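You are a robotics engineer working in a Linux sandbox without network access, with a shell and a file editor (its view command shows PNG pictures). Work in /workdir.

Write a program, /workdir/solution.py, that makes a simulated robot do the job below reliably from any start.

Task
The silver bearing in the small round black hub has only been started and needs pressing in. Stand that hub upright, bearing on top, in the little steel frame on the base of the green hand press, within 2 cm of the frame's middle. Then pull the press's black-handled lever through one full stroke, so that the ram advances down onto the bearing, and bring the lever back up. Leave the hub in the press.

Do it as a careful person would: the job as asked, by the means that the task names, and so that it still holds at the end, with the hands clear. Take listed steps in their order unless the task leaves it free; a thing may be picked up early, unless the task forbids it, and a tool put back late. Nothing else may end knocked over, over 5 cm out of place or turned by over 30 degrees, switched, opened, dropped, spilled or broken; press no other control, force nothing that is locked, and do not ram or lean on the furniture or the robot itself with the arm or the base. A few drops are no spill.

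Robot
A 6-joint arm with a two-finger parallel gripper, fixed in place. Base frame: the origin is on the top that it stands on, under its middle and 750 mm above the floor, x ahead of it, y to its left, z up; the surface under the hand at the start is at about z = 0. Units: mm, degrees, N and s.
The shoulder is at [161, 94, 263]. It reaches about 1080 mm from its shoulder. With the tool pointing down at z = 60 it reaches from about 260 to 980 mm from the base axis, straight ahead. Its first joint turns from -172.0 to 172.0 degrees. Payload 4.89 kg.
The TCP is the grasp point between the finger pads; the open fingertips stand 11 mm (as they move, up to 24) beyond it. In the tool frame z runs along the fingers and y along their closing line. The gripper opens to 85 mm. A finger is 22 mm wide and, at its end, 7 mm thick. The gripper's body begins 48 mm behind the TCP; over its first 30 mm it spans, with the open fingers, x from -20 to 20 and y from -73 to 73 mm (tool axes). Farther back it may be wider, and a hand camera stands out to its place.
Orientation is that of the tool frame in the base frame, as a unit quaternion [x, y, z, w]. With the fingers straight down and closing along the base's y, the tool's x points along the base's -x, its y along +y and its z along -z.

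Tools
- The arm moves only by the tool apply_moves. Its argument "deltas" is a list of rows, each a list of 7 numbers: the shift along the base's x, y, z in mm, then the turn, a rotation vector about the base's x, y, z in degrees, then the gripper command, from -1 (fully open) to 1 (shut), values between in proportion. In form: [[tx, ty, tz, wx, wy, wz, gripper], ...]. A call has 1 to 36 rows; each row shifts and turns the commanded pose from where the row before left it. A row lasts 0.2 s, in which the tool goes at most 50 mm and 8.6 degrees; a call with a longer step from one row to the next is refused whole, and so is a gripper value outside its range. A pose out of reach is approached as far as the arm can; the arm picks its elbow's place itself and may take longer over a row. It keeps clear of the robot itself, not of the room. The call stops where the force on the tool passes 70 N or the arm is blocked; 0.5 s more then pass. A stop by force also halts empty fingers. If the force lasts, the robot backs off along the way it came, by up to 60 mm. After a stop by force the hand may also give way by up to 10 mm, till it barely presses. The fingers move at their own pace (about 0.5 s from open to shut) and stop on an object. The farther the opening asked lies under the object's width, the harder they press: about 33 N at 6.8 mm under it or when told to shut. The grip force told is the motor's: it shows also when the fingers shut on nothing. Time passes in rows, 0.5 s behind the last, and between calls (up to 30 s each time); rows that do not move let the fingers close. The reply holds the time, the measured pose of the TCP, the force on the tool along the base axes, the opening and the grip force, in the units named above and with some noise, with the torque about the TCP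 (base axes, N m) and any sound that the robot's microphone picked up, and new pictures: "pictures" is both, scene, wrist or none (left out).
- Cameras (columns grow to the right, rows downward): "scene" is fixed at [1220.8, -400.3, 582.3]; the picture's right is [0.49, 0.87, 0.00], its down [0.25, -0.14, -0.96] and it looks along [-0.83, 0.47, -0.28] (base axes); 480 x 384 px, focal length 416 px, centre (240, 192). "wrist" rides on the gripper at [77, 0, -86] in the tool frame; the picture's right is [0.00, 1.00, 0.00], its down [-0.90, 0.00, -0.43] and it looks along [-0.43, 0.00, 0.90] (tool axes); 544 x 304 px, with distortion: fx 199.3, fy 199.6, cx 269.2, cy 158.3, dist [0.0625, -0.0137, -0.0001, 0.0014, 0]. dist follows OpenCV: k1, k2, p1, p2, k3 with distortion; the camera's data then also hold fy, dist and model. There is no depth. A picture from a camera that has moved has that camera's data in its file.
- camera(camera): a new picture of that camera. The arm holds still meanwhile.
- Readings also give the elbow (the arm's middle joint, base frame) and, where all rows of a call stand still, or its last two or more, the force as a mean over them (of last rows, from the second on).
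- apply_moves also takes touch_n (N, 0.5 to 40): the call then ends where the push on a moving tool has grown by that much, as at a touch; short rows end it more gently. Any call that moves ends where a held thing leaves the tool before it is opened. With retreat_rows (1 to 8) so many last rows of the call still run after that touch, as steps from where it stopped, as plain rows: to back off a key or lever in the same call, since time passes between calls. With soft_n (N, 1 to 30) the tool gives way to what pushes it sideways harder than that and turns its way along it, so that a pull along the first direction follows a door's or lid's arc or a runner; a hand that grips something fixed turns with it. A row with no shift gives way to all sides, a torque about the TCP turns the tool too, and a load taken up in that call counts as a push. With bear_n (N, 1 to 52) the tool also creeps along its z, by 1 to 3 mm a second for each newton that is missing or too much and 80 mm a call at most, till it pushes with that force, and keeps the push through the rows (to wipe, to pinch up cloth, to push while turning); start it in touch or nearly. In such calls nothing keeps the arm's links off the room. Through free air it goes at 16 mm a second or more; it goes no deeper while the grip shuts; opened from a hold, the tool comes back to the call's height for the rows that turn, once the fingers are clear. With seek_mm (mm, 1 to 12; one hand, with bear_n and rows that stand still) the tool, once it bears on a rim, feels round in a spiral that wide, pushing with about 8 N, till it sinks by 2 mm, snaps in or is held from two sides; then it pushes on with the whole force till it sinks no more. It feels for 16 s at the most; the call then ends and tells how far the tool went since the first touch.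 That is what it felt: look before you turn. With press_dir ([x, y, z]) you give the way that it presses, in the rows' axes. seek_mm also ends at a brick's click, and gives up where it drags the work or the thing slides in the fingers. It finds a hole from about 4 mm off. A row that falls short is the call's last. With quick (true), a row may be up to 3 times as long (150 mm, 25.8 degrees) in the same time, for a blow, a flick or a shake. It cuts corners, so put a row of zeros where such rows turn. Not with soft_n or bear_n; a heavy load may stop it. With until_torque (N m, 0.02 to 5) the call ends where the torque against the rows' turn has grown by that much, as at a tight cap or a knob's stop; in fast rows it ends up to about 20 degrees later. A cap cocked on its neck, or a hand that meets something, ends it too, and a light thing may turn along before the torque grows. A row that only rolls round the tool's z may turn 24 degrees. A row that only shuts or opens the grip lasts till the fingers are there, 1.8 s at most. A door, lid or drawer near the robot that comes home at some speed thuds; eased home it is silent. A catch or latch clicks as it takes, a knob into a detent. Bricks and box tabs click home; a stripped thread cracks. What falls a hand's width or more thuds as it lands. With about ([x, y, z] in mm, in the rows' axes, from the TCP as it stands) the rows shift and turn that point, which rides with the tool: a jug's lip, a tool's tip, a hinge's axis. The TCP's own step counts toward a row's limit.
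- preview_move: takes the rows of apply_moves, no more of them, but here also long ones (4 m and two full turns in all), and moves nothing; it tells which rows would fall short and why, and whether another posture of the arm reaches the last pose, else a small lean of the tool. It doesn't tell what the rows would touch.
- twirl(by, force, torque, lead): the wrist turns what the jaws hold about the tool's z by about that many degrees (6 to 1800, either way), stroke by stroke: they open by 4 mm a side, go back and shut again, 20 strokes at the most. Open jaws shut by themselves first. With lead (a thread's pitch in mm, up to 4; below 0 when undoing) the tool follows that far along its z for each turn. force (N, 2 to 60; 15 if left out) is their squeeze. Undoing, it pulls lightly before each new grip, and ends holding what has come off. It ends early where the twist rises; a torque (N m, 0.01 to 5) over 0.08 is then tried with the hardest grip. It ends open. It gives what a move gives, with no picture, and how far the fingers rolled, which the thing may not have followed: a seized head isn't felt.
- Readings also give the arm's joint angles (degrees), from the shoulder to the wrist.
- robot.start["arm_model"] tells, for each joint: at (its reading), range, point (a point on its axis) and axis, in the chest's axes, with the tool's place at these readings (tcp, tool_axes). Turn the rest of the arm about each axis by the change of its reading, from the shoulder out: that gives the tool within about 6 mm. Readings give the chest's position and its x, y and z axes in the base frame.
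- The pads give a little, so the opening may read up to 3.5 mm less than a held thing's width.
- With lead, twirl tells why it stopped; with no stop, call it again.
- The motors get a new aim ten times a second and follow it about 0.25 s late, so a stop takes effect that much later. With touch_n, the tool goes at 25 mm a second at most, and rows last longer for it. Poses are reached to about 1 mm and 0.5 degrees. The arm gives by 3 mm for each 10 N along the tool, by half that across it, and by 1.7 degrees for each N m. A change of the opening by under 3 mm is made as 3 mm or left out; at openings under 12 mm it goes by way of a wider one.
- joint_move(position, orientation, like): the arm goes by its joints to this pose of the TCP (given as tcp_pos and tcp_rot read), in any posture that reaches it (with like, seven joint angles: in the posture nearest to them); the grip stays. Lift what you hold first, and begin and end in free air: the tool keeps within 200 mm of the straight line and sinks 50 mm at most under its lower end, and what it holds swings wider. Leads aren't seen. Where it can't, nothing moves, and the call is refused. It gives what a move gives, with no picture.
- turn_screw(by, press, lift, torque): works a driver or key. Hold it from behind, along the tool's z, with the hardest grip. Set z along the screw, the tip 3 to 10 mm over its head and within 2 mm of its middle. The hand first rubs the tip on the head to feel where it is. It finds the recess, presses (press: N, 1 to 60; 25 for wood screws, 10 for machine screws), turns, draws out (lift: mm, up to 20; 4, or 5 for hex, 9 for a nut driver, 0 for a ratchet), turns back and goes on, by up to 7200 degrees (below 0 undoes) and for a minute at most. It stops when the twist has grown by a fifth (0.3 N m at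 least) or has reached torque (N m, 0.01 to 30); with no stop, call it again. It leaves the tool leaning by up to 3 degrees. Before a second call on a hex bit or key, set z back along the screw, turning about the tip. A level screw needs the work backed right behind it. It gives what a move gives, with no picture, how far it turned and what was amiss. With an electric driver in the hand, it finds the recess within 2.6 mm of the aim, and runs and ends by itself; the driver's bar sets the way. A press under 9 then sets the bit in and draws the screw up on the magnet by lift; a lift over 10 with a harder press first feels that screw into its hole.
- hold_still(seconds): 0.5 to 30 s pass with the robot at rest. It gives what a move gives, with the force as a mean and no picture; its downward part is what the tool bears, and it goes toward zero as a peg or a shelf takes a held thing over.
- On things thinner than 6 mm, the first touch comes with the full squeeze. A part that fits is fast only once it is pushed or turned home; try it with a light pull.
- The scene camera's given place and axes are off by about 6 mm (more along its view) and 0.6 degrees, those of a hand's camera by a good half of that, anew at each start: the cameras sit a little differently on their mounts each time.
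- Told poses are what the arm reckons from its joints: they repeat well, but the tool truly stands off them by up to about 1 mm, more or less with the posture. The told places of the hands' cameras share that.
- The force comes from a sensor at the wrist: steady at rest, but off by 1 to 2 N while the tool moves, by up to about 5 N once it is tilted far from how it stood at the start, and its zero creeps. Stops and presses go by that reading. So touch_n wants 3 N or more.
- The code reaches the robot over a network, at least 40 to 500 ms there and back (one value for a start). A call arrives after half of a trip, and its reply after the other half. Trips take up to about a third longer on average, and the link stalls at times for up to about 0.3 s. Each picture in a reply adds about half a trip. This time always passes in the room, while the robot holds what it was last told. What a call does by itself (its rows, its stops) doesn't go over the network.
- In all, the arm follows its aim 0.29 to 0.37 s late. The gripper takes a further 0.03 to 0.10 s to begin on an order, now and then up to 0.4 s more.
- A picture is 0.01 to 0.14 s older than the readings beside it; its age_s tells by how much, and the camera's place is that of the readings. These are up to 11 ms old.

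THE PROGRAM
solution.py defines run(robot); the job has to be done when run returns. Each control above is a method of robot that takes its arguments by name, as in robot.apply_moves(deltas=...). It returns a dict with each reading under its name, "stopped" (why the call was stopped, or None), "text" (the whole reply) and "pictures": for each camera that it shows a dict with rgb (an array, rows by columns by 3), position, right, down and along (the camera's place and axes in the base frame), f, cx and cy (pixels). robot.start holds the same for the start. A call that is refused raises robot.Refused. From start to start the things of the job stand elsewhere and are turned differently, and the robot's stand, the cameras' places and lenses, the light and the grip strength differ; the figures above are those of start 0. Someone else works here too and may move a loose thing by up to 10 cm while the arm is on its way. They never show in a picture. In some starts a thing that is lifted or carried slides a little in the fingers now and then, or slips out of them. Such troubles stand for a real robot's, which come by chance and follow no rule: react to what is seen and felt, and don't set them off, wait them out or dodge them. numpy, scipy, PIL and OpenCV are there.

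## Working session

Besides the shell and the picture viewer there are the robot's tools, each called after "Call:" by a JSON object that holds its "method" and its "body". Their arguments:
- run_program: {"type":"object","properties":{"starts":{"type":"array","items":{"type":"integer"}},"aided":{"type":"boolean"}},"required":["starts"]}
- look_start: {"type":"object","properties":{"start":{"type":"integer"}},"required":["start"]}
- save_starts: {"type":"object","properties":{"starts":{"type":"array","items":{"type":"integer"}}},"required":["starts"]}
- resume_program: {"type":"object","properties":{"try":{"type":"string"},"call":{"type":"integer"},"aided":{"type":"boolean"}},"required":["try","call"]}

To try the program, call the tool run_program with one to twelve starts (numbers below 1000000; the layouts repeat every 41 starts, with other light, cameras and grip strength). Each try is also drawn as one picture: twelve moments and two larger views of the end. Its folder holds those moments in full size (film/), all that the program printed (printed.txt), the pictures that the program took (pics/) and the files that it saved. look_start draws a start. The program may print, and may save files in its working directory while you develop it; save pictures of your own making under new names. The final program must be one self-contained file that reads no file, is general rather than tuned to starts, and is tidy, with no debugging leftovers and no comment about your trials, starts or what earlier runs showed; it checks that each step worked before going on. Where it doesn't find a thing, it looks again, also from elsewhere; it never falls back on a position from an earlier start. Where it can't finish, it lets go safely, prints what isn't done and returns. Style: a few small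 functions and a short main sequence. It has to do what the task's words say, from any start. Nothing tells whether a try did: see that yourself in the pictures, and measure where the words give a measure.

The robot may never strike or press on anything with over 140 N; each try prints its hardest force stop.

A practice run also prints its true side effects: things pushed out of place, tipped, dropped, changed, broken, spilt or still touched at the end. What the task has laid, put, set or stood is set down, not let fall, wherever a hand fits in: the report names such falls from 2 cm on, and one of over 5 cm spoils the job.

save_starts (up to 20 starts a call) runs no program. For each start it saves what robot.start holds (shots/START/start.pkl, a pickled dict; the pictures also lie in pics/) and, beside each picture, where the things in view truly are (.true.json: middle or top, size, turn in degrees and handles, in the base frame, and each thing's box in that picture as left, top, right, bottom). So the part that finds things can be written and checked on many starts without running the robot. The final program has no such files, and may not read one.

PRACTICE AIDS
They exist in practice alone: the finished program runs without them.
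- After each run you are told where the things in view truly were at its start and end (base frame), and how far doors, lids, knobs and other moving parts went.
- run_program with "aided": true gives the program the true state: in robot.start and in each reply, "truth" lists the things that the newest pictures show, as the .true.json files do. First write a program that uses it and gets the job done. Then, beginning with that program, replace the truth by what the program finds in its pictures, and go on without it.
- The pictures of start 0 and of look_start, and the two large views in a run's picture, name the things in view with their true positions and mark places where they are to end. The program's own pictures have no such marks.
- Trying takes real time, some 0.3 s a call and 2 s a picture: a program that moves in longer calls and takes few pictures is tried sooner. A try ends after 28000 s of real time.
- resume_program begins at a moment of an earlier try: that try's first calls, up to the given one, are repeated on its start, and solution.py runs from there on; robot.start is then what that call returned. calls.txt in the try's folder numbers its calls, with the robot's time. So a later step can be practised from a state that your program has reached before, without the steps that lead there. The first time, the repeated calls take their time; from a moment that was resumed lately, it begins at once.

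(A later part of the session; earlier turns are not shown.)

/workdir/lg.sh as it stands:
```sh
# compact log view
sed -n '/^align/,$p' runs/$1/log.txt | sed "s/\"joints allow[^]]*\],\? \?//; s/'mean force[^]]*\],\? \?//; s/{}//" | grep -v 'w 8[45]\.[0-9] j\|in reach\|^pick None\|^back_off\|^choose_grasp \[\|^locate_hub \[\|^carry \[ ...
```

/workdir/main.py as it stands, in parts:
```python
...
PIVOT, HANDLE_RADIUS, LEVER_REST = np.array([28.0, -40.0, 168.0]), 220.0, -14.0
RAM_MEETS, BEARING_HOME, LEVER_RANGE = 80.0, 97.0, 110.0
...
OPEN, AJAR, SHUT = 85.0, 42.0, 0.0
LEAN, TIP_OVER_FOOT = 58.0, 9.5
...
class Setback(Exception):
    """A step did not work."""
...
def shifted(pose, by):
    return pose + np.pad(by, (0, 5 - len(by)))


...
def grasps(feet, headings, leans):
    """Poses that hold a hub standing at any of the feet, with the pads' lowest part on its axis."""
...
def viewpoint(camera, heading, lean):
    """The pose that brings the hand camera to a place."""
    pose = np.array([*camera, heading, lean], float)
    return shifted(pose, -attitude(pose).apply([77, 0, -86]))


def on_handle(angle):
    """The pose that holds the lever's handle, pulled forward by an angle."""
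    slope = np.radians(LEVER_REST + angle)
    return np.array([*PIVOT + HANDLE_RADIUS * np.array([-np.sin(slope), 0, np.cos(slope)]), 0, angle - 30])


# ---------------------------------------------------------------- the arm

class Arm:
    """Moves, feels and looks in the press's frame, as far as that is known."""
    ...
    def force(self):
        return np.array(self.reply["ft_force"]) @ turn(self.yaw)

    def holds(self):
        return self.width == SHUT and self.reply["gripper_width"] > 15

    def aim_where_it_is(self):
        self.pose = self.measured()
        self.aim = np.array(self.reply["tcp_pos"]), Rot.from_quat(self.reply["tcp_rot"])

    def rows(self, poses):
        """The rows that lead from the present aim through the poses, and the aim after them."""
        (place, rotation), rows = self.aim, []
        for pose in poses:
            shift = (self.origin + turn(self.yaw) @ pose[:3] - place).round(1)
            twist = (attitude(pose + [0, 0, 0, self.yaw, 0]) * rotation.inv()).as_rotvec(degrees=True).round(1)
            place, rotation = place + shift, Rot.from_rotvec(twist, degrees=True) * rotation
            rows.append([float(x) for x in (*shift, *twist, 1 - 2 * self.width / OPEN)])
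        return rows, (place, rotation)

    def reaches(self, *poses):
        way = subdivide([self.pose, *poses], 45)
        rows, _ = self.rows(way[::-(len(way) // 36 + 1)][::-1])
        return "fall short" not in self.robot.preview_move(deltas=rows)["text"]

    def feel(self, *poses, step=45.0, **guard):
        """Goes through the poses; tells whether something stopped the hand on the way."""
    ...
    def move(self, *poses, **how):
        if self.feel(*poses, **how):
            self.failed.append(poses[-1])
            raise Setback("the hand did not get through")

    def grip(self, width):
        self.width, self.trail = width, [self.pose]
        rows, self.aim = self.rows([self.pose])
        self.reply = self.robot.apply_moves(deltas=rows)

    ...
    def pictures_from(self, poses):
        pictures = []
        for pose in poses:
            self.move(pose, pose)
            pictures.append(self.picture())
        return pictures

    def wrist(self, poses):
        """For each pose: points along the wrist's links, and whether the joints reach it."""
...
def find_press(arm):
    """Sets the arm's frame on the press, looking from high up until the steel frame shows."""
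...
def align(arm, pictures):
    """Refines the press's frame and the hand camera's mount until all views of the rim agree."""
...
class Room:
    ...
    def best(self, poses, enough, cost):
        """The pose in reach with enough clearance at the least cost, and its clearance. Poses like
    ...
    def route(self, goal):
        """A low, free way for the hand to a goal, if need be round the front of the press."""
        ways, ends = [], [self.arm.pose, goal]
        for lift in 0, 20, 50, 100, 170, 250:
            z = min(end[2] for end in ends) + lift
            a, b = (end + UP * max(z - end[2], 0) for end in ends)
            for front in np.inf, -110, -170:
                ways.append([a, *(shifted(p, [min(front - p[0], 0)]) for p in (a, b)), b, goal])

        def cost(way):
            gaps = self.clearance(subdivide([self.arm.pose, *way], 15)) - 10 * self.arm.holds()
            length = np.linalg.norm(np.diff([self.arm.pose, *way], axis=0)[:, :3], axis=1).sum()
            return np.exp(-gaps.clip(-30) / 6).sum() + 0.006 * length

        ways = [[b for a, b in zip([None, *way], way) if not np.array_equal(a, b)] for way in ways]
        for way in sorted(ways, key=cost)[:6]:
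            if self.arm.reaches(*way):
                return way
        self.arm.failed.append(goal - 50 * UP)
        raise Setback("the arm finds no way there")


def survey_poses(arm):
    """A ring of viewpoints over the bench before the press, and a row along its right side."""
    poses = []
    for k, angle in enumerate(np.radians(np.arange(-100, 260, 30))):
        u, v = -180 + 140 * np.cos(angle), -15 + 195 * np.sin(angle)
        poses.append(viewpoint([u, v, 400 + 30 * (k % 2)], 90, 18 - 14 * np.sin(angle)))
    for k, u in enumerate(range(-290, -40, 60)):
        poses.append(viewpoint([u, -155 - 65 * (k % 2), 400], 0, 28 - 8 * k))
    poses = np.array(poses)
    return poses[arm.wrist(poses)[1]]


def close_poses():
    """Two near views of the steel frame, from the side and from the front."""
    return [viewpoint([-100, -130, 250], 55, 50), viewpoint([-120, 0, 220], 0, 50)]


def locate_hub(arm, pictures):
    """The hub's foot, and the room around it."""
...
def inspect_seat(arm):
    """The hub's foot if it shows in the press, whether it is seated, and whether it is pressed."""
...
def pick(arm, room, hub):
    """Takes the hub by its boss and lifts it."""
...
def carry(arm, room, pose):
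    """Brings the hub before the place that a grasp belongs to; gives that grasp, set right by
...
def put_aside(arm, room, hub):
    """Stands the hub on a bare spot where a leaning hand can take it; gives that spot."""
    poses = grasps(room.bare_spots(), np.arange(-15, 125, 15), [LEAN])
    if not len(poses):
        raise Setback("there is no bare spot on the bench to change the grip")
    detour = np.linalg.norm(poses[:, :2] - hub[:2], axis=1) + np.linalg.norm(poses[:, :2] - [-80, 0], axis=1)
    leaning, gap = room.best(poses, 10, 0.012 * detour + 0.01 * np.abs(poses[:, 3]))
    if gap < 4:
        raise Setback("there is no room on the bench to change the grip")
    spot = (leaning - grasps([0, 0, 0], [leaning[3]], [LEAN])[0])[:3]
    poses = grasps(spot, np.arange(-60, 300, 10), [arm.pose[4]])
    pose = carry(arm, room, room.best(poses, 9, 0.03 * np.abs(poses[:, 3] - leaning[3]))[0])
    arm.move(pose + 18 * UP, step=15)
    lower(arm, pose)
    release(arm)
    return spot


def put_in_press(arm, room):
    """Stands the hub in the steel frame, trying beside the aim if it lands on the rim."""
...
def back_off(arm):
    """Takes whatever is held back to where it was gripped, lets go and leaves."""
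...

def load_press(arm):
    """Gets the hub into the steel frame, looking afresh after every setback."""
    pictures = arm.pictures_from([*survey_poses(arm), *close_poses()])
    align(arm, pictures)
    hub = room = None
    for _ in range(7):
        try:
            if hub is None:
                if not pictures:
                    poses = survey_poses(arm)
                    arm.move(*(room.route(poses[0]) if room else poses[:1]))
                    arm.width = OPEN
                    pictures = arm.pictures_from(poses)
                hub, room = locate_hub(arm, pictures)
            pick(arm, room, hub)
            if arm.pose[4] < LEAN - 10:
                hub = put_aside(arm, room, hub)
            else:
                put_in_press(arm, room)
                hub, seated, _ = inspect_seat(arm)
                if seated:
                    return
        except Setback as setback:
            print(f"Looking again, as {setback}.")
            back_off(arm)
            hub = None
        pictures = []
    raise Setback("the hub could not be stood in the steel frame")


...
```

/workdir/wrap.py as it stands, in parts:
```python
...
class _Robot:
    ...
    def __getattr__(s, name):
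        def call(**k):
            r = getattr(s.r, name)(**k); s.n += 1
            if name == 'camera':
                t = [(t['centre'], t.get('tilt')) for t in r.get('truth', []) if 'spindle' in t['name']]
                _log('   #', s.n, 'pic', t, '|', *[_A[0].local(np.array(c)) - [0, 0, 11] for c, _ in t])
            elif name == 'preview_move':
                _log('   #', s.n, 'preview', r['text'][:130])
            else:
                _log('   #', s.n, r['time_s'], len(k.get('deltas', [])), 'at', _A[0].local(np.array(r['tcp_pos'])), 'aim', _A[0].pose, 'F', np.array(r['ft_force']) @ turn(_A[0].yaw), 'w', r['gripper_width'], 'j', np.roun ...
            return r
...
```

Call:
{"method": "run_program", "body": {"starts": [12,2,4,8,18,24], "aided": true}}

```text
start 12: the program ran to its end; ended at 188 s after 109 calls; force stops 0; side effects: none; picture: runs/011_start12/film.png
truly, at the start (base frame, mm): red-dot spindle hub middle [418.0, -366.0, 11.0], turned -83.0 degrees; press anvil top [500.0, -370.0, 25.0], turned -90.0 degrees; press lever middle [567.0, -410.0, 326.0], turned to -0.0 degrees (shut 0.0, open 110.0)
truly, at the end (base frame, mm): red-dot spindle hub middle [499.0, -370.0, 36.0], turned 50.0 degrees; press anvil top [500.0, -370.0, 25.0], turned -90.0 degrees; press lever middle [567.0, -410.0, 326.0], turned to -0.0 degrees (shut 0.0, open 110.0); lid middle [434.0, -485.0, 41.0], turned -90.0 degrees; parts tub middle [434.0, -485.0, 21.0], turned -90.0 degrees; white spacer middle [347.0, -438.0, 18.0], turned -90.0 degrees; press ram middle [500.0, -370.0, 165.0], slid to 0.0 (shut 0.0, open 50.0); white spacer middle [368.0, -401.0, 18.0], turned -90.0 degrees; red-dot hub bearing middle [499.0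, -370.0, 43.0], slid to 6.6 (shut 0.0, open 7.0); white spacer middle [356.0, -359.0, 18.0], turned -90.0 degrees; white spacer middle [377.0, -336.0, 18.0], turned -90.0 degrees; white spacer middle [352.0, -298.0, 18.0], turned -90.0 degrees; white spacer middle [366.0, -272.0, 18.0], turned -90.0 degrees; curing box drawer middle [538.0, -720.0, 34.0], slid to 0.0 (shut 0.0, open 170.0); insulating tape middle [720.0, -400.0, 10.0], turned -90.0 degrees; lamp head middle [315.0, -165.0, 28.0], turned -87.0 degrees
truly, parts that move: press lever turns from 0 (shut) to 110 (open) degrees: -0 at the start, -0 to 99.9 on the way, -0 at the end; press ram slides from 0 (shut) to 50 (open) mm: 0 at the start, 0 to 43.6 on the way, 0 at the end; motor clamp pads slides from 0 (shut) to 4 (open) mm: -0 at the start, -0 to -0 on the way, -0 at the end; curing box drawer slides from 0 (shut) to 170 (open) mm: 0 at the start, 0 to 0 on the way, 0 at the end; curing box start button slides from 0 (shut) to 4 (open) mm: -0 at the start, -0 to -0 on the way, -0 at the end; red-dot hub bearing slides from 0 (shut) to 7 (open) mm: 0 at the start, 0 to 6.6 on the way, 6.6 at the end; colour dial turns from 0 (shut) to 200 (open) degrees: 0 at the start, 0 to 0 on the way, 0 at the end
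Done: the hub stands in the press, its bearing is pressed in and the lever is up.

start 2: the program ran to its end; ended at 148 s after 94 calls; force stops 0; side effects: none; picture: runs/011_start2/film.png
truly, at the start (base frame, mm): red-dot spindle hub middle [491.0, 24.0, 11.0], turned -45.0 degrees; press anvil top [615.0, 92.0, 25.0], turned -45.0 degrees; press lever middle [691.0, 112.0, 326.0], turned to -0.0 degrees (shut 0.0, open 110.0)
truly, at the end (base frame, mm): red-dot spindle hub middle [614.0, 91.0, 36.0], turned -45.0 degrees; press anvil top [615.0, 92.0, 25.0], turned -45.0 degrees; press lever middle [691.0, 112.0, 326.0], turned to -0.0 degrees (shut 0.0, open 110.0); lid middle [689.0, 3.0, 41.0], turned -45.0 degrees; white spacer middle [594.0, -25.0, 18.0], turned -45.0 degrees; parts tub middle [689.0, 3.0, 21.0], turned -45.0 degrees; white spacer middle [583.0, 16.0, 18.0], turned -45.0 degrees; press ram middle [615.0, 92.0, 165.0], slid to 0.0 (shut 0.0, open 50.0); red-dot hub bearing middle [614.0, 91.0, 43.0], slid to 6.6 (shut 0.0, open 7.0); white spacer middle [544.0, 37.0, 18.0], turned -45.0 degrees; white spacer middle [543.0, 68.0, 18.0], turned -45.0 degrees; alcohol pad middle [620.0, -229.0, 7.0], turned -45.0 degrees; white spacer middle [498.0, 77.0, 18.0], turned -45.0 degrees; board brush middle [552.0, -254.0, 17.0], turned -45.0 degrees; white spacer middle [490.0, 106.0, 18.0], turned -45.0 degrees; curing box drawer middle [890.0, -128.0, 34.0], slid to 0.0 (shut 0.0, open 170.0)
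truly, parts that move: press lever turns from 0 (shut) to 110 (open) degrees: -0 at the start, -0 to 99.9 on the way, -0 at the end; press ram slides from 0 (shut) to 50 (open) mm: 0 at the start, 0 to 43.6 on the way, 0 at the end; motor clamp pads slides from 0 (shut) to 4 (open) mm: -0 at the start, -0 to -0 on the way, -0 at the end; motor clamp turns from 0 (shut) to 95 (open) degrees: 95 at the start, 95 to 95 on the way, 95 at the end; red-dot hub bearing slides from 0 (shut) to 7 (open) mm: 0 at the start, 0 to 6.6 on the way, 6.6 at the end; curing box drawer slides from 0 (shut) to 170 (open) mm: 0 at the start, 0 to 0 on the way, 0 at the end; colour dial turns from 0 (shut) to 200 (open) degrees: 0 at the start, 0 to 0 on the way, 0 at the end
Done: the hub stands in the press, its bearing is pressed in and the lever is up.

start 4: the program ran to its end; ended at 131 s after 92 calls; force stops 0; side effects: none; picture: runs/011_start4/film.png
truly, at the start (base frame, mm): red-dot spindle hub middle [488.0, 21.0, 11.0], turned -45.0 degrees; press anvil top [615.0, 92.0, 25.0], turned -45.0 degrees; press lever middle [691.0, 111.0, 326.0], turned to -0.0 degrees (shut 0.0, open 110.0)
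truly, at the end (base frame, mm): red-dot spindle hub middle [615.0, 94.0, 36.0], turned -45.0 degrees; press anvil top [615.0, 92.0, 25.0], turned -45.0 degrees; press lever middle [691.0, 111.0, 326.0], turned to -0.0 degrees (shut 0.0, open 110.0); lid middle [686.0, 0.0, 41.0], turned -45.0 degrees; white spacer middle [591.0, -28.0, 18.0], turned -45.0 degrees; parts tub middle [686.0, 0.0, 21.0], turned -45.0 degrees; white spacer middle [580.0, 13.0, 18.0], turned -45.0 degrees; press ram middle [615.0, 92.0, 165.0], slid to 0.0 (shut 0.0, open 50.0); red-dot hub bearing middle [615.0, 94.0, 43.0], slid to 6.6 (shut 0.0, open 7.0); white spacer middle [542.0, 34.0, 18.0], turned -45.0 degrees; white spacer middle [540.0, 65.0, 18.0], turned -45.0 degrees; white spacer middle [496.0, 74.0, 18.0], turned -45.0 degrees; white spacer middle [487.0, 103.0, 18.0], turned -45.0 degrees; curing box drawer middle [890.0, -129.0, 34.0], slid to 0.0 (shut 0.0, open 170.0); insulating tape middle [792.0, 226.0, 10.0], turned -45.0 degrees; lamp head middle [339.0, 106.0, 28.0], turned -42.0 degrees
truly, parts that move: press lever turns from 0 (shut) to 110 (open) degrees: -0 at the start, -0 to 99.9 on the way, -0 at the end; press ram slides from 0 (shut) to 50 (open) mm: 0 at the start, 0 to 43.6 on the way, 0 at the end; motor clamp pads slides from 0 (shut) to 4 (open) mm: -0 at the start, -0 to -0 on the way, -0 at the end; motor clamp turns from 0 (shut) to 95 (open) degrees: 95 at the start, 95 to 95 on the way, 95 at the end; red-dot hub bearing slides from 0 (shut) to 7 (open) mm: 0 at the start, 0 to 6.6 on the way, 6.6 at the end; curing box drawer slides from 0 (shut) to 170 (open) mm: 0 at the start, 0 to 0 on the way, 0 at the end; curing box start button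 slides from 0 (shut) to 4 (open) mm: -0 at the start, -0 to -0 on the way, -0 at the end; colour dial turns from 0 (shut) to 200 (open) degrees: 0 at the start, 0 to 0 on the way, 0 at the end
Done: the hub stands in the press, its bearing is pressed in and the lever is up.

start 8: the program ran to its end; ended at 170 s after 109 calls; force stops 0; side effects: none; picture: runs/011_start8/film.png
truly, at the start (base frame, mm): red-dot spindle hub middle [539.0, 139.0, 11.0], turned -130.0 degrees; press anvil top [615.0, 92.0, 25.0], turned -45.0 degrees; press lever middle [691.0, 112.0, 326.0], turned to -0.0 degrees (shut 0.0, open 110.0); press ram middle [615.0, 92.0, 165.0], slid to 0.0 (shut 0.0, open 50.0)
truly, at the end (base frame, mm): red-dot spindle hub middle [615.0, 94.0, 36.0], turned -50.0 degrees; press anvil top [615.0, 92.0, 25.0], turned -45.0 degrees; press lever middle [691.0, 112.0, 326.0], turned to -0.0 degrees (shut 0.0, open 110.0); lid middle [651.0, -34.0, 41.0], turned -45.0 degrees; white spacer middle [557.0, -63.0, 18.0], turned -45.0 degrees; press ram middle [615.0, 92.0, 165.0], slid to 0.0 (shut 0.0, open 50.0); white spacer middle [545.0, -22.0, 18.0], turned -45.0 degrees; red-dot hub bearing middle [615.0, 94.0, 43.0], slid to 6.6 (shut 0.0, open 7.0); white spacer middle [507.0, -1.0, 18.0], turned -45.0 degrees; white spacer middle [506.0, 31.0, 18.0], turned -45.0 degrees; white spacer middle [461.0, 40.0, 18.0], turned -45.0 degrees; white spacer middle [453.0, 68.0, 18.0], turned -45.0 degrees; curing box drawer middle [890.0, -128.0, 34.0], slid to 0.0 (shut 0.0, open 170.0); insulating tape middle [792.0, 227.0, 10.0], turned -45.0 degrees; lamp head middle [339.0, 106.0, 28.0], turned -42.0 degrees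; colour dial middle [421.0, 223.0, 64.0], turned to 0.0 degrees (shut 0.0, open 200.0)
truly, parts that move: press lever turns from 0 (shut) to 110 (open) degrees: -0 at the start, -0 to 99.9 on the way, -0 at the end; press ram slides from 0 (shut) to 50 (open) mm: 0 at the start, 0 to 43.6 on the way, 0 at the end; motor clamp pads slides from 0 (shut) to 4 (open) mm: -0 at the start, -0 to -0 on the way, -0 at the end; motor clamp turns from 0 (shut) to 95 (open) degrees: 95 at the start, 95 to 95 on the way, 95 at the end; curing box drawer slides from 0 (shut) to 170 (open) mm: 0 at the start, 0 to 0 on the way, 0 at the end; curing box start button slides from 0 (shut) to 4 (open) mm: -0 at the start, -0 to -0 on the way, -0 at the end; red-dot hub bearing slides from 0 (shut) to 7 (open) mm: 0 at the start, 0 to 6.6 on the way, 6.6 at the end; colour dial turns from 0 (shut) to 200 (open) degrees: 0 at the start, 0 to 0 on the way, 0 at the end
Done: the hub stands in the press, its bearing is pressed in and the lever is up.

start 18: the program ran to its end; ended at 150 s after 120 calls; force stops 0; side effects: none; picture: runs/011_start18/film.png
truly, at the start (base frame, mm): red-dot spindle hub middle [373.0, -228.0, 11.0], turned 138.0 degrees; press anvil top [686.0, -49.0, 25.0], turned -45.0 degrees; press lever middle [762.0, -30.0, 326.0], turned to -0.0 degrees (shut 0.0, open 110.0)
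truly, at the end (base frame, mm): red-dot spindle hub middle [687.0, -48.0, 36.0], turned 131.0 degrees; press anvil top [686.0, -49.0, 25.0], turned -45.0 degrees; press lever middle [762.0, -30.0, 326.0], turned to -0.0 degrees (shut 0.0, open 110.0); white spacer middle [629.0, -202.0, 18.0], turned -45.0 degrees; white spacer middle [580.0, -140.0, 18.0], turned -45.0 degrees; white spacer middle [618.0, -161.0, 18.0], turned -45.0 degrees; white spacer middle [534.0, -99.0, 18.0], turned -45.0 degrees; board brush middle [622.0, -396.0, 17.0], turned -45.0 degrees; white spacer middle [525.0, -71.0, 18.0], turned -45.0 degrees; lid middle [724.0, -174.0, 41.0], turned -45.0 degrees; alcohol pad middle [690.0, -370.0, 7.0], turned -45.0 degrees; parts tub middle [724.0, -174.0, 21.0], turned -45.0 degrees; press ram middle [686.0, -49.0, 165.0], slid to 0.0 (shut 0.0, open 50.0); red-dot hub bearing middle [687.0, -48.0, 43.0], slid to 6.6 (shut 0.0, open 7.0); lamp head middle [410.0, -35.0, 28.0], turned -42.0 degrees; lamp head middle [339.0, -92.0, 28.0], turned -39.0 degrees
truly, parts that move: press lever turns from 0 (shut) to 110 (open) degrees: -0 at the start, -0 to 99.8 on the way, -0 at the end; press ram slides from 0 (shut) to 50 (open) mm: 0 at the start, 0 to 43.5 on the way, 0 at the end; motor clamp turns from 0 (shut) to 95 (open) degrees: 95 at the start, 95 to 95 on the way, 95 at the end; motor clamp pads slides from 0 (shut) to 4 (open) mm: -0 at the start, -0 to -0 on the way, -0 at the end; curing box drawer slides from 0 (shut) to 170 (open) mm: 0 at the start, 0 to 0 on the way, 0 at the end; curing box start button slides from 0 (shut) to 4 (open) mm: -0 at the start, -0 to -0 on the way, -0 at the end; colour dial turns from 0 (shut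) to 200 (open) degrees: 0 at the start, 0 to 0 on the way, 0 at the end; red-dot hub bearing slides from 0 (shut) to 7 (open) mm: 0 at the start, 0 to 6.6 on the way, 6.6 at the end
Looking again, as the hub is not where it was.
Not done: the bearing is not known to be pressed in, as the fingers lost their hold.

start 24: the program ran to its end; ended at 202 s after 157 calls; force stops 0; side effects: none; picture: runs/011_start24/film.png
truly, at the start (base frame, mm): red-dot spindle hub middle [310.0, -244.0, 11.0], turned 83.0 degrees; press anvil top [500.0, -370.0, 25.0], turned -90.0 degrees; press lever middle [567.0, -410.0, 326.0], turned to -0.0 degrees (shut 0.0, open 110.0)
truly, at the end (base frame, mm): red-dot spindle hub middle [500.0, -370.0, 36.0], turned 83.0 degrees; press anvil top [500.0, -370.0, 25.0], turned -90.0 degrees; press lever middle [567.0, -410.0, 326.0], turned to -0.0 degrees (shut 0.0, open 110.0); lid middle [436.0, -486.0, 41.0], turned -88.0 degrees; white spacer middle [348.0, -438.0, 18.0], turned -90.0 degrees; press ram middle [500.0, -370.0, 165.0], slid to 0.0 (shut 0.0, open 50.0); white spacer middle [369.0, -401.0, 18.0], turned -90.0 degrees; red-dot hub bearing middle [500.0, -370.0, 43.0], slid to 6.6 (shut 0.0, open 7.0); white spacer middle [357.0, -359.0, 18.0], turned -90.0 degrees; white spacer middle [378.0, -336.0, 18.0], turned -90.0 degrees; white spacer middle [353.0, -298.0, 18.0], turned -90.0 degrees; board brush middle [210.0, -570.0, 17.0], turned -90.0 degrees; white spacer middle [367.0, -272.0, 18.0], turned -90.0 degrees; curing box drawer middle [538.0, -720.0, 34.0], slid to 0.0 (shut 0.0, open 170.0); insulating tape middle [720.0, -400.0, 10.0], turned -90.0 degrees; lamp head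 middle [315.0, -165.0, 28.0], turned -87.0 degrees
truly, parts that move: press lever turns from 0 (shut) to 110 (open) degrees: -0 at the start, -0 to 99.9 on the way, -0 at the end; press ram slides from 0 (shut) to 50 (open) mm: 0 at the start, 0 to 43.6 on the way, 0 at the end; motor clamp pads slides from 0 (shut) to 4 (open) mm: -0 at the start, -0 to -0 on the way, -0 at the end; motor clamp turns from 0 (shut) to 95 (open) degrees: 95 at the start, 95 to 95 on the way, 95 at the end; curing box drawer slides from 0 (shut) to 170 (open) mm: 0 at the start, 0 to 0 on the way, 0 at the end; curing box start button slides from 0 (shut) to 4 (open) mm: -0 at the start, -0 to -0 on the way, -0 at the end; red-dot hub bearing slides from 0 (shut) to 7 (open) mm: 0 at the start, 0 to 6.6 on the way, 6.6 at the end; colour dial turns from 0 (shut) to 200 (open) degrees: 0 at the start, 0 to 0 on the way, 0 at the end
Looking again, as the fingers lost their hold.
Done: the hub stands in the press, its bearing is pressed in and the lever is up.
```

```bash
cd /workdir && cp main.py main_v2.py; for s in 24 18; do echo == $s; bash lg.sh 011_start$s | grep -v "^fit_hub 2"; done;  grep -B4 -A3 "SETBACK the fingers" runs/011_start18/log.txt | cut -c1-330; grep -B4 -m1 "SETBACK the fingers" runs/011_start24/log.txt | cut -c1-330; for s in 12 2 4 8; do echo == $s; bash lg.sh 011_start$s | grep "^best\|align\|prev"; done; grep -h find_press runs/011*/log.txt
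```

```text
== 24
align [500.1,-369.2,0] 0.0 [1.4,-0.4,1.8,-0.1,0.1,0.1]
best [-192.9,111,31,80,58] gap -3.0 31
best [-192.1,124.5,34.1,0,10] gap 3.9 432
fit_hub 1 near [-190.5,124.5,0] -> [-189.8,125.2,0.5] tilt 0.0 worth 1.10   # 47 T tilt 0)] | [-190.1,125.2,-0]
best [-122.8,-175.8,31,60,58] gap 10.1 2120
best [-116.8,-165.4,34.1,60,10] gap 11.6 36
fit_hub 1 near [-116.3,-163.6,49.8] -> [-117,-164.4,49.3] tilt 0.5 worth 0.95   # 55 T tilt 0)] | [-116.1,-163.8,50]
lower 0.03929172638297018
put_aside [-116,-164,0]
best [-121.8,-176.4,31,65,58] gap 13.4 31
fit_hub 1 near [-116,-164,0] -> [-115.6,-163,1] tilt 0.7 worth 1.12   # 63 T tilt 0)] | [-116.1,-163.8,-0]
best [-13.7,0,56,0,58] gap 3.5 7
carry SETBACK the fingers lost their hold
put_in_press SETBACK the fingers lost their hold
spot_hub [-114,-159,14] 0.47   # 107 T tilt 0)] | [-109.1,-157.8,-0]
best [-117.3,-168.7,31,55,58] gap 7.2 31
fit_hub 1 near [-109.5,-157.5,0] -> [-109.4,-157.7,1] tilt 0.5 worth 1.09   # 111 T tilt 0)] | [-109.1,-157.8,-0]
best [-13.7,0,56,0,58] gap 3.5 7
fit_hub 1 near [-70,0.4,52.8] -> [-69.5,0.9,52.8] tilt 0.0 worth 1.09   # 118 T tilt 0)] | [-70.1,0.2,52]
lower 0.2833278649155915
inspect_seat (array([ 0.  , 0.25,25.  ]),True_,False_)
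inspect_seat (array([ 0.25, 0.5 ,25.  ]),True_,True_)
== 18
align [685.6,-48.7,0] 44.85 [3,1.7,3,0.3,0.1,0.1]
best [-360.9,99.2,31,-20,58] gap 1.0 31
best [-351.2,93.9,34.9,10,20] gap 1.3 432
fit_hub 1 near [-348,94.5,0] -> [-356.8,97.5,0] tilt 0.0 worth 0.18   # 43 T tilt 0)] | [-373,154.8,-0]
pick SETBACK the hub is not where it was
best [-397.7,181.5,31,0,58] gap 11.3 31
fit_hub 1 near [-384,181.5,0] -> [-385,179.9,3.5] tilt 0.5 worth 1.05   # 81 T tilt 0)] | [-383.6,179.5,-0]
best [-13.7,0,56,0,58] gap 3.5 7
fit_hub 1 near [-69.9,0.5,53.4] -> [-69.3,0.4,54.4] tilt 0.0 worth 1.09   # 88 T tilt 0)] | [-68.5,0,53]
lower 0.08332786491559574
inspect_seat (array([ 1.5 , 0.75,25.  ]),True_,False_)
stroke SETBACK the fingers lost their hold
   # 115 144.7 1 at [-190.9, -40.9, 180.7] aim [-191.2, -40.2, 175.4, 0.0, 72.0] F [5.4, 3.8, 19.2] w 24.0 j [-62, 28, 0, 117, 102, 23, 45]  
   # 116 145.6 1 at [-191.1, -40.9, 176.8] aim [-191.1, -40.1, 171.5, 0.0, 73.0] F [4.2, 4.7, 22.4] w 23.5 j [-62, 29, 0, 117, 101, 23, 44]  
   # 117 146.6 1 at [-191.2, -41.2, 173.5] aim [-191.0, -39.9, 167.7, 0.0, 74.0] F [4.9, 2.2, 20.3] w 23.2 j [-62, 29, 0, 117, 101, 23, 42]  
   # 118 147.7 1 at [-190.7, -39.9, 162.7] aim [-190.7, -39.9, 163.9, 0.0, 75.0] F [2.2, 1.8, -0.6] w 0.0 j [-62, 31, 0, 116, 100, 22, 41]  {'stopped in row 1': 'the held thing left the tool; the commanded pose is now the measured one'}
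stroke SETBACK the fingers lost their hold
   # 119 148.6 1 at [-190.6, -40.0, 162.7] aim [-190.7, -39.9, 162.7, -0.3, 75.1] F [2.3, 1.6, -0.7] w 41.5 j [-62, 31, 0, 116, 100, 22, 41]  
   # 120 150.2 4 at [-250.8, -39.5, 163.2] aim [-250.7, -39.9, 162.7, -0.3, 75.1] F [2.3, 2.0, -0.7] w 41.5 j [-68, 31, 0, 114, 89, 27, 31]  
back_off None (0.0s)
   # 67 preview every row is in reach
best [-13.7, 0.0, 56.0, 0.0, 58.0] gap 3.5 7
   # 68 preview every row is in reach
   # 69 80.3 13 at [-112.7, -133.0, 131.0] aim [-83.7, 0.0, 84.0, 0.0, 58.0] F [-1.0, -0.3, 0.9] w 0.0 j [-85, 44, 0, 83, 79, 53, 28]  {'stopped in row 5': 'the held thing left the tool; the commanded pose is now the measured one'}
carry SETBACK the fingers lost their hold
== 12
align [499.5,-369.1,0] -0.07 [1.5,-0.3,1,-0.1,-0.1,0]
best [-93.4,-2.8,31,25,58] gap -0.6 31
best [-82.6,2.9,34.1,185,-10] gap 5.1 432
best [-140.5,-177.2,31,105,58] gap 9.9 1690
best [-143.2,-162.6,34.1,60,-10] gap 8.4 36
best [-140.5,-177.2,31,105,58] gap 9.9 31
best [-13.7,0,56,0,58] gap 3.5 7
== 2
align [615.5,92.8,0] 44.85 [0.6,1.6,-2.3,0.1,-0.6,0.1]
best [-148.7,39,31,0,58] gap 19.2 31
best [-13.7,0,56,0,58] gap 3.5 7
== 4
align [615.1,92.2,0] 44.93 [1,3.4,5.5,0.3,0.1,-0]
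best [-154.7,40.5,31,0,58] gap 10.0 31
best [-13.7,0,56,0,58] gap 3.5 7
== 8
align [613.7,91.4,0] 44.89 [1.3,-2.7,6.1,-0.1,0.3,0.2]
best [-30.7,77.3,31,45,58] gap -3.0 31
best [-21,88.6,34.1,90,-10] gap 8.4 432
best [-108.8,-189.8,31,60,58] gap 14.7 1980
best [-103.2,-179,34.1,220,-10] gap 11.4 36
best [-108.8,-189.8,31,60,58] gap 14.7 31
best [-13.7,0,56,0,58] gap 3.5 7
find_press [499.5, -371.8, 0.0] 4.0 score 0.65 (1.8s)
find_press [679.6, -54.6, 0.0] 46.0 score 0.80 (1.8s)
find_press [612.4, 85.3, 0.0] 40.0 score 0.68 (3.2s)
find_press [501.8, -370.5, 0.0] 2.0 score 0.69 (1.8s)
find_press [610.5, 85.9, 0.0] 44.0 score 0.63 (1.8s)
find_press [619.5, 88.4, 0.0] 46.0 score 0.68 (1.9s)
```

```bash
cd /workdir && python3 - <<'E'
s=open('main.py').read()
def rep(a,b):
    global s
    assert s.count(a)>=1,a
    s=s.replace(a,b)
def between(a,b,new):
    global s
    i=s.index(a);j=s.index(b,i) if b else len(s)
    s=s[:i]+new+s[j:]
between("def on_handle","# ---------------------------------------------------------------- the arm",'''def on_handle(angles, slant):
    """The poses that hold the lever's handle, pulled forward by each angle."""
    slope = np.radians(np.add(angles, LEVER_REST))
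    places = PIVOT + HANDLE_RADIUS * np.column_stack([-np.sin(slope), 0 * slope, np.cos(slope)])
    return np.column_stack([places, 0 * slope, np.subtract(angles, slant)])


''')
rep("for lift in 0, 20, 50, 100, 170, 250:","for lift in 0, 15, 30, 50, 80, 120, 170, 250:")
rep("return np.exp(-gaps.clip(-30) / 6).sum() + 0.006 * length","return np.exp(-gaps.clip(-30) / 4).sum() + 0.006 * length")
rep('''    poses = grasps(spot, np.arange(-60, 300, 10), [arm.pose[4]])
    pose = carry(arm, room, room.best(poses, 9, 0.03 * np.abs(poses[:, 3] - leaning[3]))[0])
''','''    poses = grasps(spot, np.arange(-60, 300, 5), [arm.pose[4]])
    pose = carry(arm, room, room.best(poses, 7, 0.05 * np.abs(poses[:, 3] - arm.pose[3]))[0])
''')
between("def load_press",None,'''def load_press(arm, pictures):
    """Gets the hub into the steel frame, looking afresh after every setback."""
    hub = room = None
    for attempt in range(8):
        try:
            if hub is None:
                hub, room = locate_hub(arm, pictures or survey(arm, room, attempt))
            pick(arm, room, hub)
            if arm.pose[4] < LEAN - 10:
                hub = put_aside(arm, room, hub)
            else:
                put_in_press(arm, room)
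                hub, seated, _ = inspect_seat(arm)
                if seated:
                    return
        except Setback as setback:
            print(f"Looking again, as {setback}.")
            back_off(arm)
            hub = None
        pictures = []
    raise Setback("the hub could not be stood in the steel frame")


# ---------------------------------------------------------------- the lever

class Lever:
    """The press's lever, worked by its handle."""

    def __init__(self, arm):
        self.arm, self.angle, self.offset = arm, 0.0, np.zeros(3)
        for self.slant in 30, 40, 20, 50, 10:
            if arm.reaches(*on_handle([55, 30, 0, 30, 60, 80, BEARING_HOME + 6], self.slant)):
                return
        raise Setback("the arm cannot follow the lever")

    def take(self):
        self.arm.width = 60.0
        self.arm.move(*on_handle([55, 40, 30, 20, 12], self.slant))
        self.arm.move(*on_handle([6, 0], self.slant), step=15, touch_n=10)
        self.arm.grip(SHUT)
        if not self.arm.holds():
            raise Setback("the fingers missed the lever's handle")

    def swing(self, end, **how):
        """Turns to an angle, easing any load across the arc; gives the resistance met there."""
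        poses = on_handle(np.linspace(self.angle, end, int(abs(end - self.angle) / 3) + 2)[1:], self.slant)
        stopped = self.arm.feel(*shifted(poses, self.offset), **how)
        outward = (poses[-1, :3] - PIVOT) / HANDLE_RADIUS
        across = np.array([[0, 1, 0], outward])
        load = across @ self.arm.force()
        self.angle, self.offset = end, self.offset + 0.12 * (load - load.clip(-3, 3)) @ across
        return np.inf if stopped else self.arm.force() @ np.cross(*across)

    def pull(self):
        """Pulls until the resistance rises above that of the sliding bearing."""
        for angle in 3, *np.linspace(15, RAM_MEETS, 5):
            if self.swing(angle) > 25:
                return
        loads = []
        for angle in *np.arange(RAM_MEETS + 4, BEARING_HOME, 3), *np.arange(BEARING_HOME, LEVER_RANGE, 0.6):
            loads.append(self.swing(angle))
            if loads[-1] > (np.median(loads[1:5]) + 6 if angle > BEARING_HOME else 45):
                return

    def bring_back(self):
        for angle in np.linspace(self.angle, 6, 6)[1:]:
            self.swing(angle)
        self.swing(-1, step=3, touch_n=8)
        self.arm.grip(60.0)
        self.arm.move(*on_handle([6, 12, 20, 30, 40, 55], self.slant), step=25)


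def stroke(arm):
    """Pulls the lever down to its stop and brings it back up; tells whether that went through."""
    lever = Lever(arm)
    try:
        lever.take()
        lever.pull()
        lever.bring_back()
    except Setback as setback:
        print(f"The stroke broke off, as {setback}.")
        arm.grip(60.0)
        arm.move(*on_handle(np.linspace(lever.angle, 55, 6), lever.slant), step=25)
        return False
    return True


def run(robot):
    arm = Arm(robot)
    seated = pressed = False
    try:
        find_press(arm)
        pictures = survey(arm, None, 0) + arm.pictures_from(close_poses())
        align(arm, pictures)
        for _ in range(3):
            if not seated:
                load_press(arm, pictures)
            seated, pictures = True, []
            lever_up = stroke(arm)
            _, seated, pressed = inspect_seat(arm)
            if seated and pressed and lever_up:
                print("Done: the hub stands in the press, its bearing is pressed in and the lever is up.")
                return
        raise Setback("the strokes of the lever did not finish the job")
    except (Setback, robot.Refused) as setback:
        print(f"Not done, as {setback}. Hub in the press: {seated}; bearing pressed in: {pressed}.")
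        arm.aim_where_it_is()
        back_off(arm)
''')
between("def survey_poses","def close_poses",'''def survey(arm, room, attempt):
    """Pictures from a ring over the bench before the press and from a row along its right side;
    each attempt looks from other places."""
    poses = []
    for k, angle in enumerate(np.radians(np.arange(-100, 260, 30))):
        u, v = -180 + 140 * np.cos(angle), -15 + 195 * np.sin(angle)
        poses.append(viewpoint([u, v, 400 + 30 * (k % 2)], 90, 18 - 14 * np.sin(angle)))
    for k, u in enumerate(range(-290, -40, 60)):
        poses.append(viewpoint([u, -155 - 65 * (k % 2), 400], 0, 28 - 8 * k))
    poses = shifted(np.array(poses), [(0, 0, 0), (0, 15, 0), (-30, -15, 0), (0, 30, 40)][attempt % 4])
    poses = poses[arm.wrist(poses)[1]]
    if room:
        arm.move(*room.route(poses[0]))
    arm.width = OPEN
    return arm.pictures_from(poses)


''')
rep('''        for pose in poses:
            self.move(pose, pose)
''','''        for pose in filter(self.reaches, poses):
            self.move(pose, pose)
''')
open('main.py','w').write(s)
w=open('wrap.py').read()
w=w.replace("'F', np.array","'g', r['grip_force'], 'F', np.array")
open('wrap.py','w').write(w)
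E
cat main.py wrap.py > solution.py && python3 -c "import solution"
```

```text
(no output)
```

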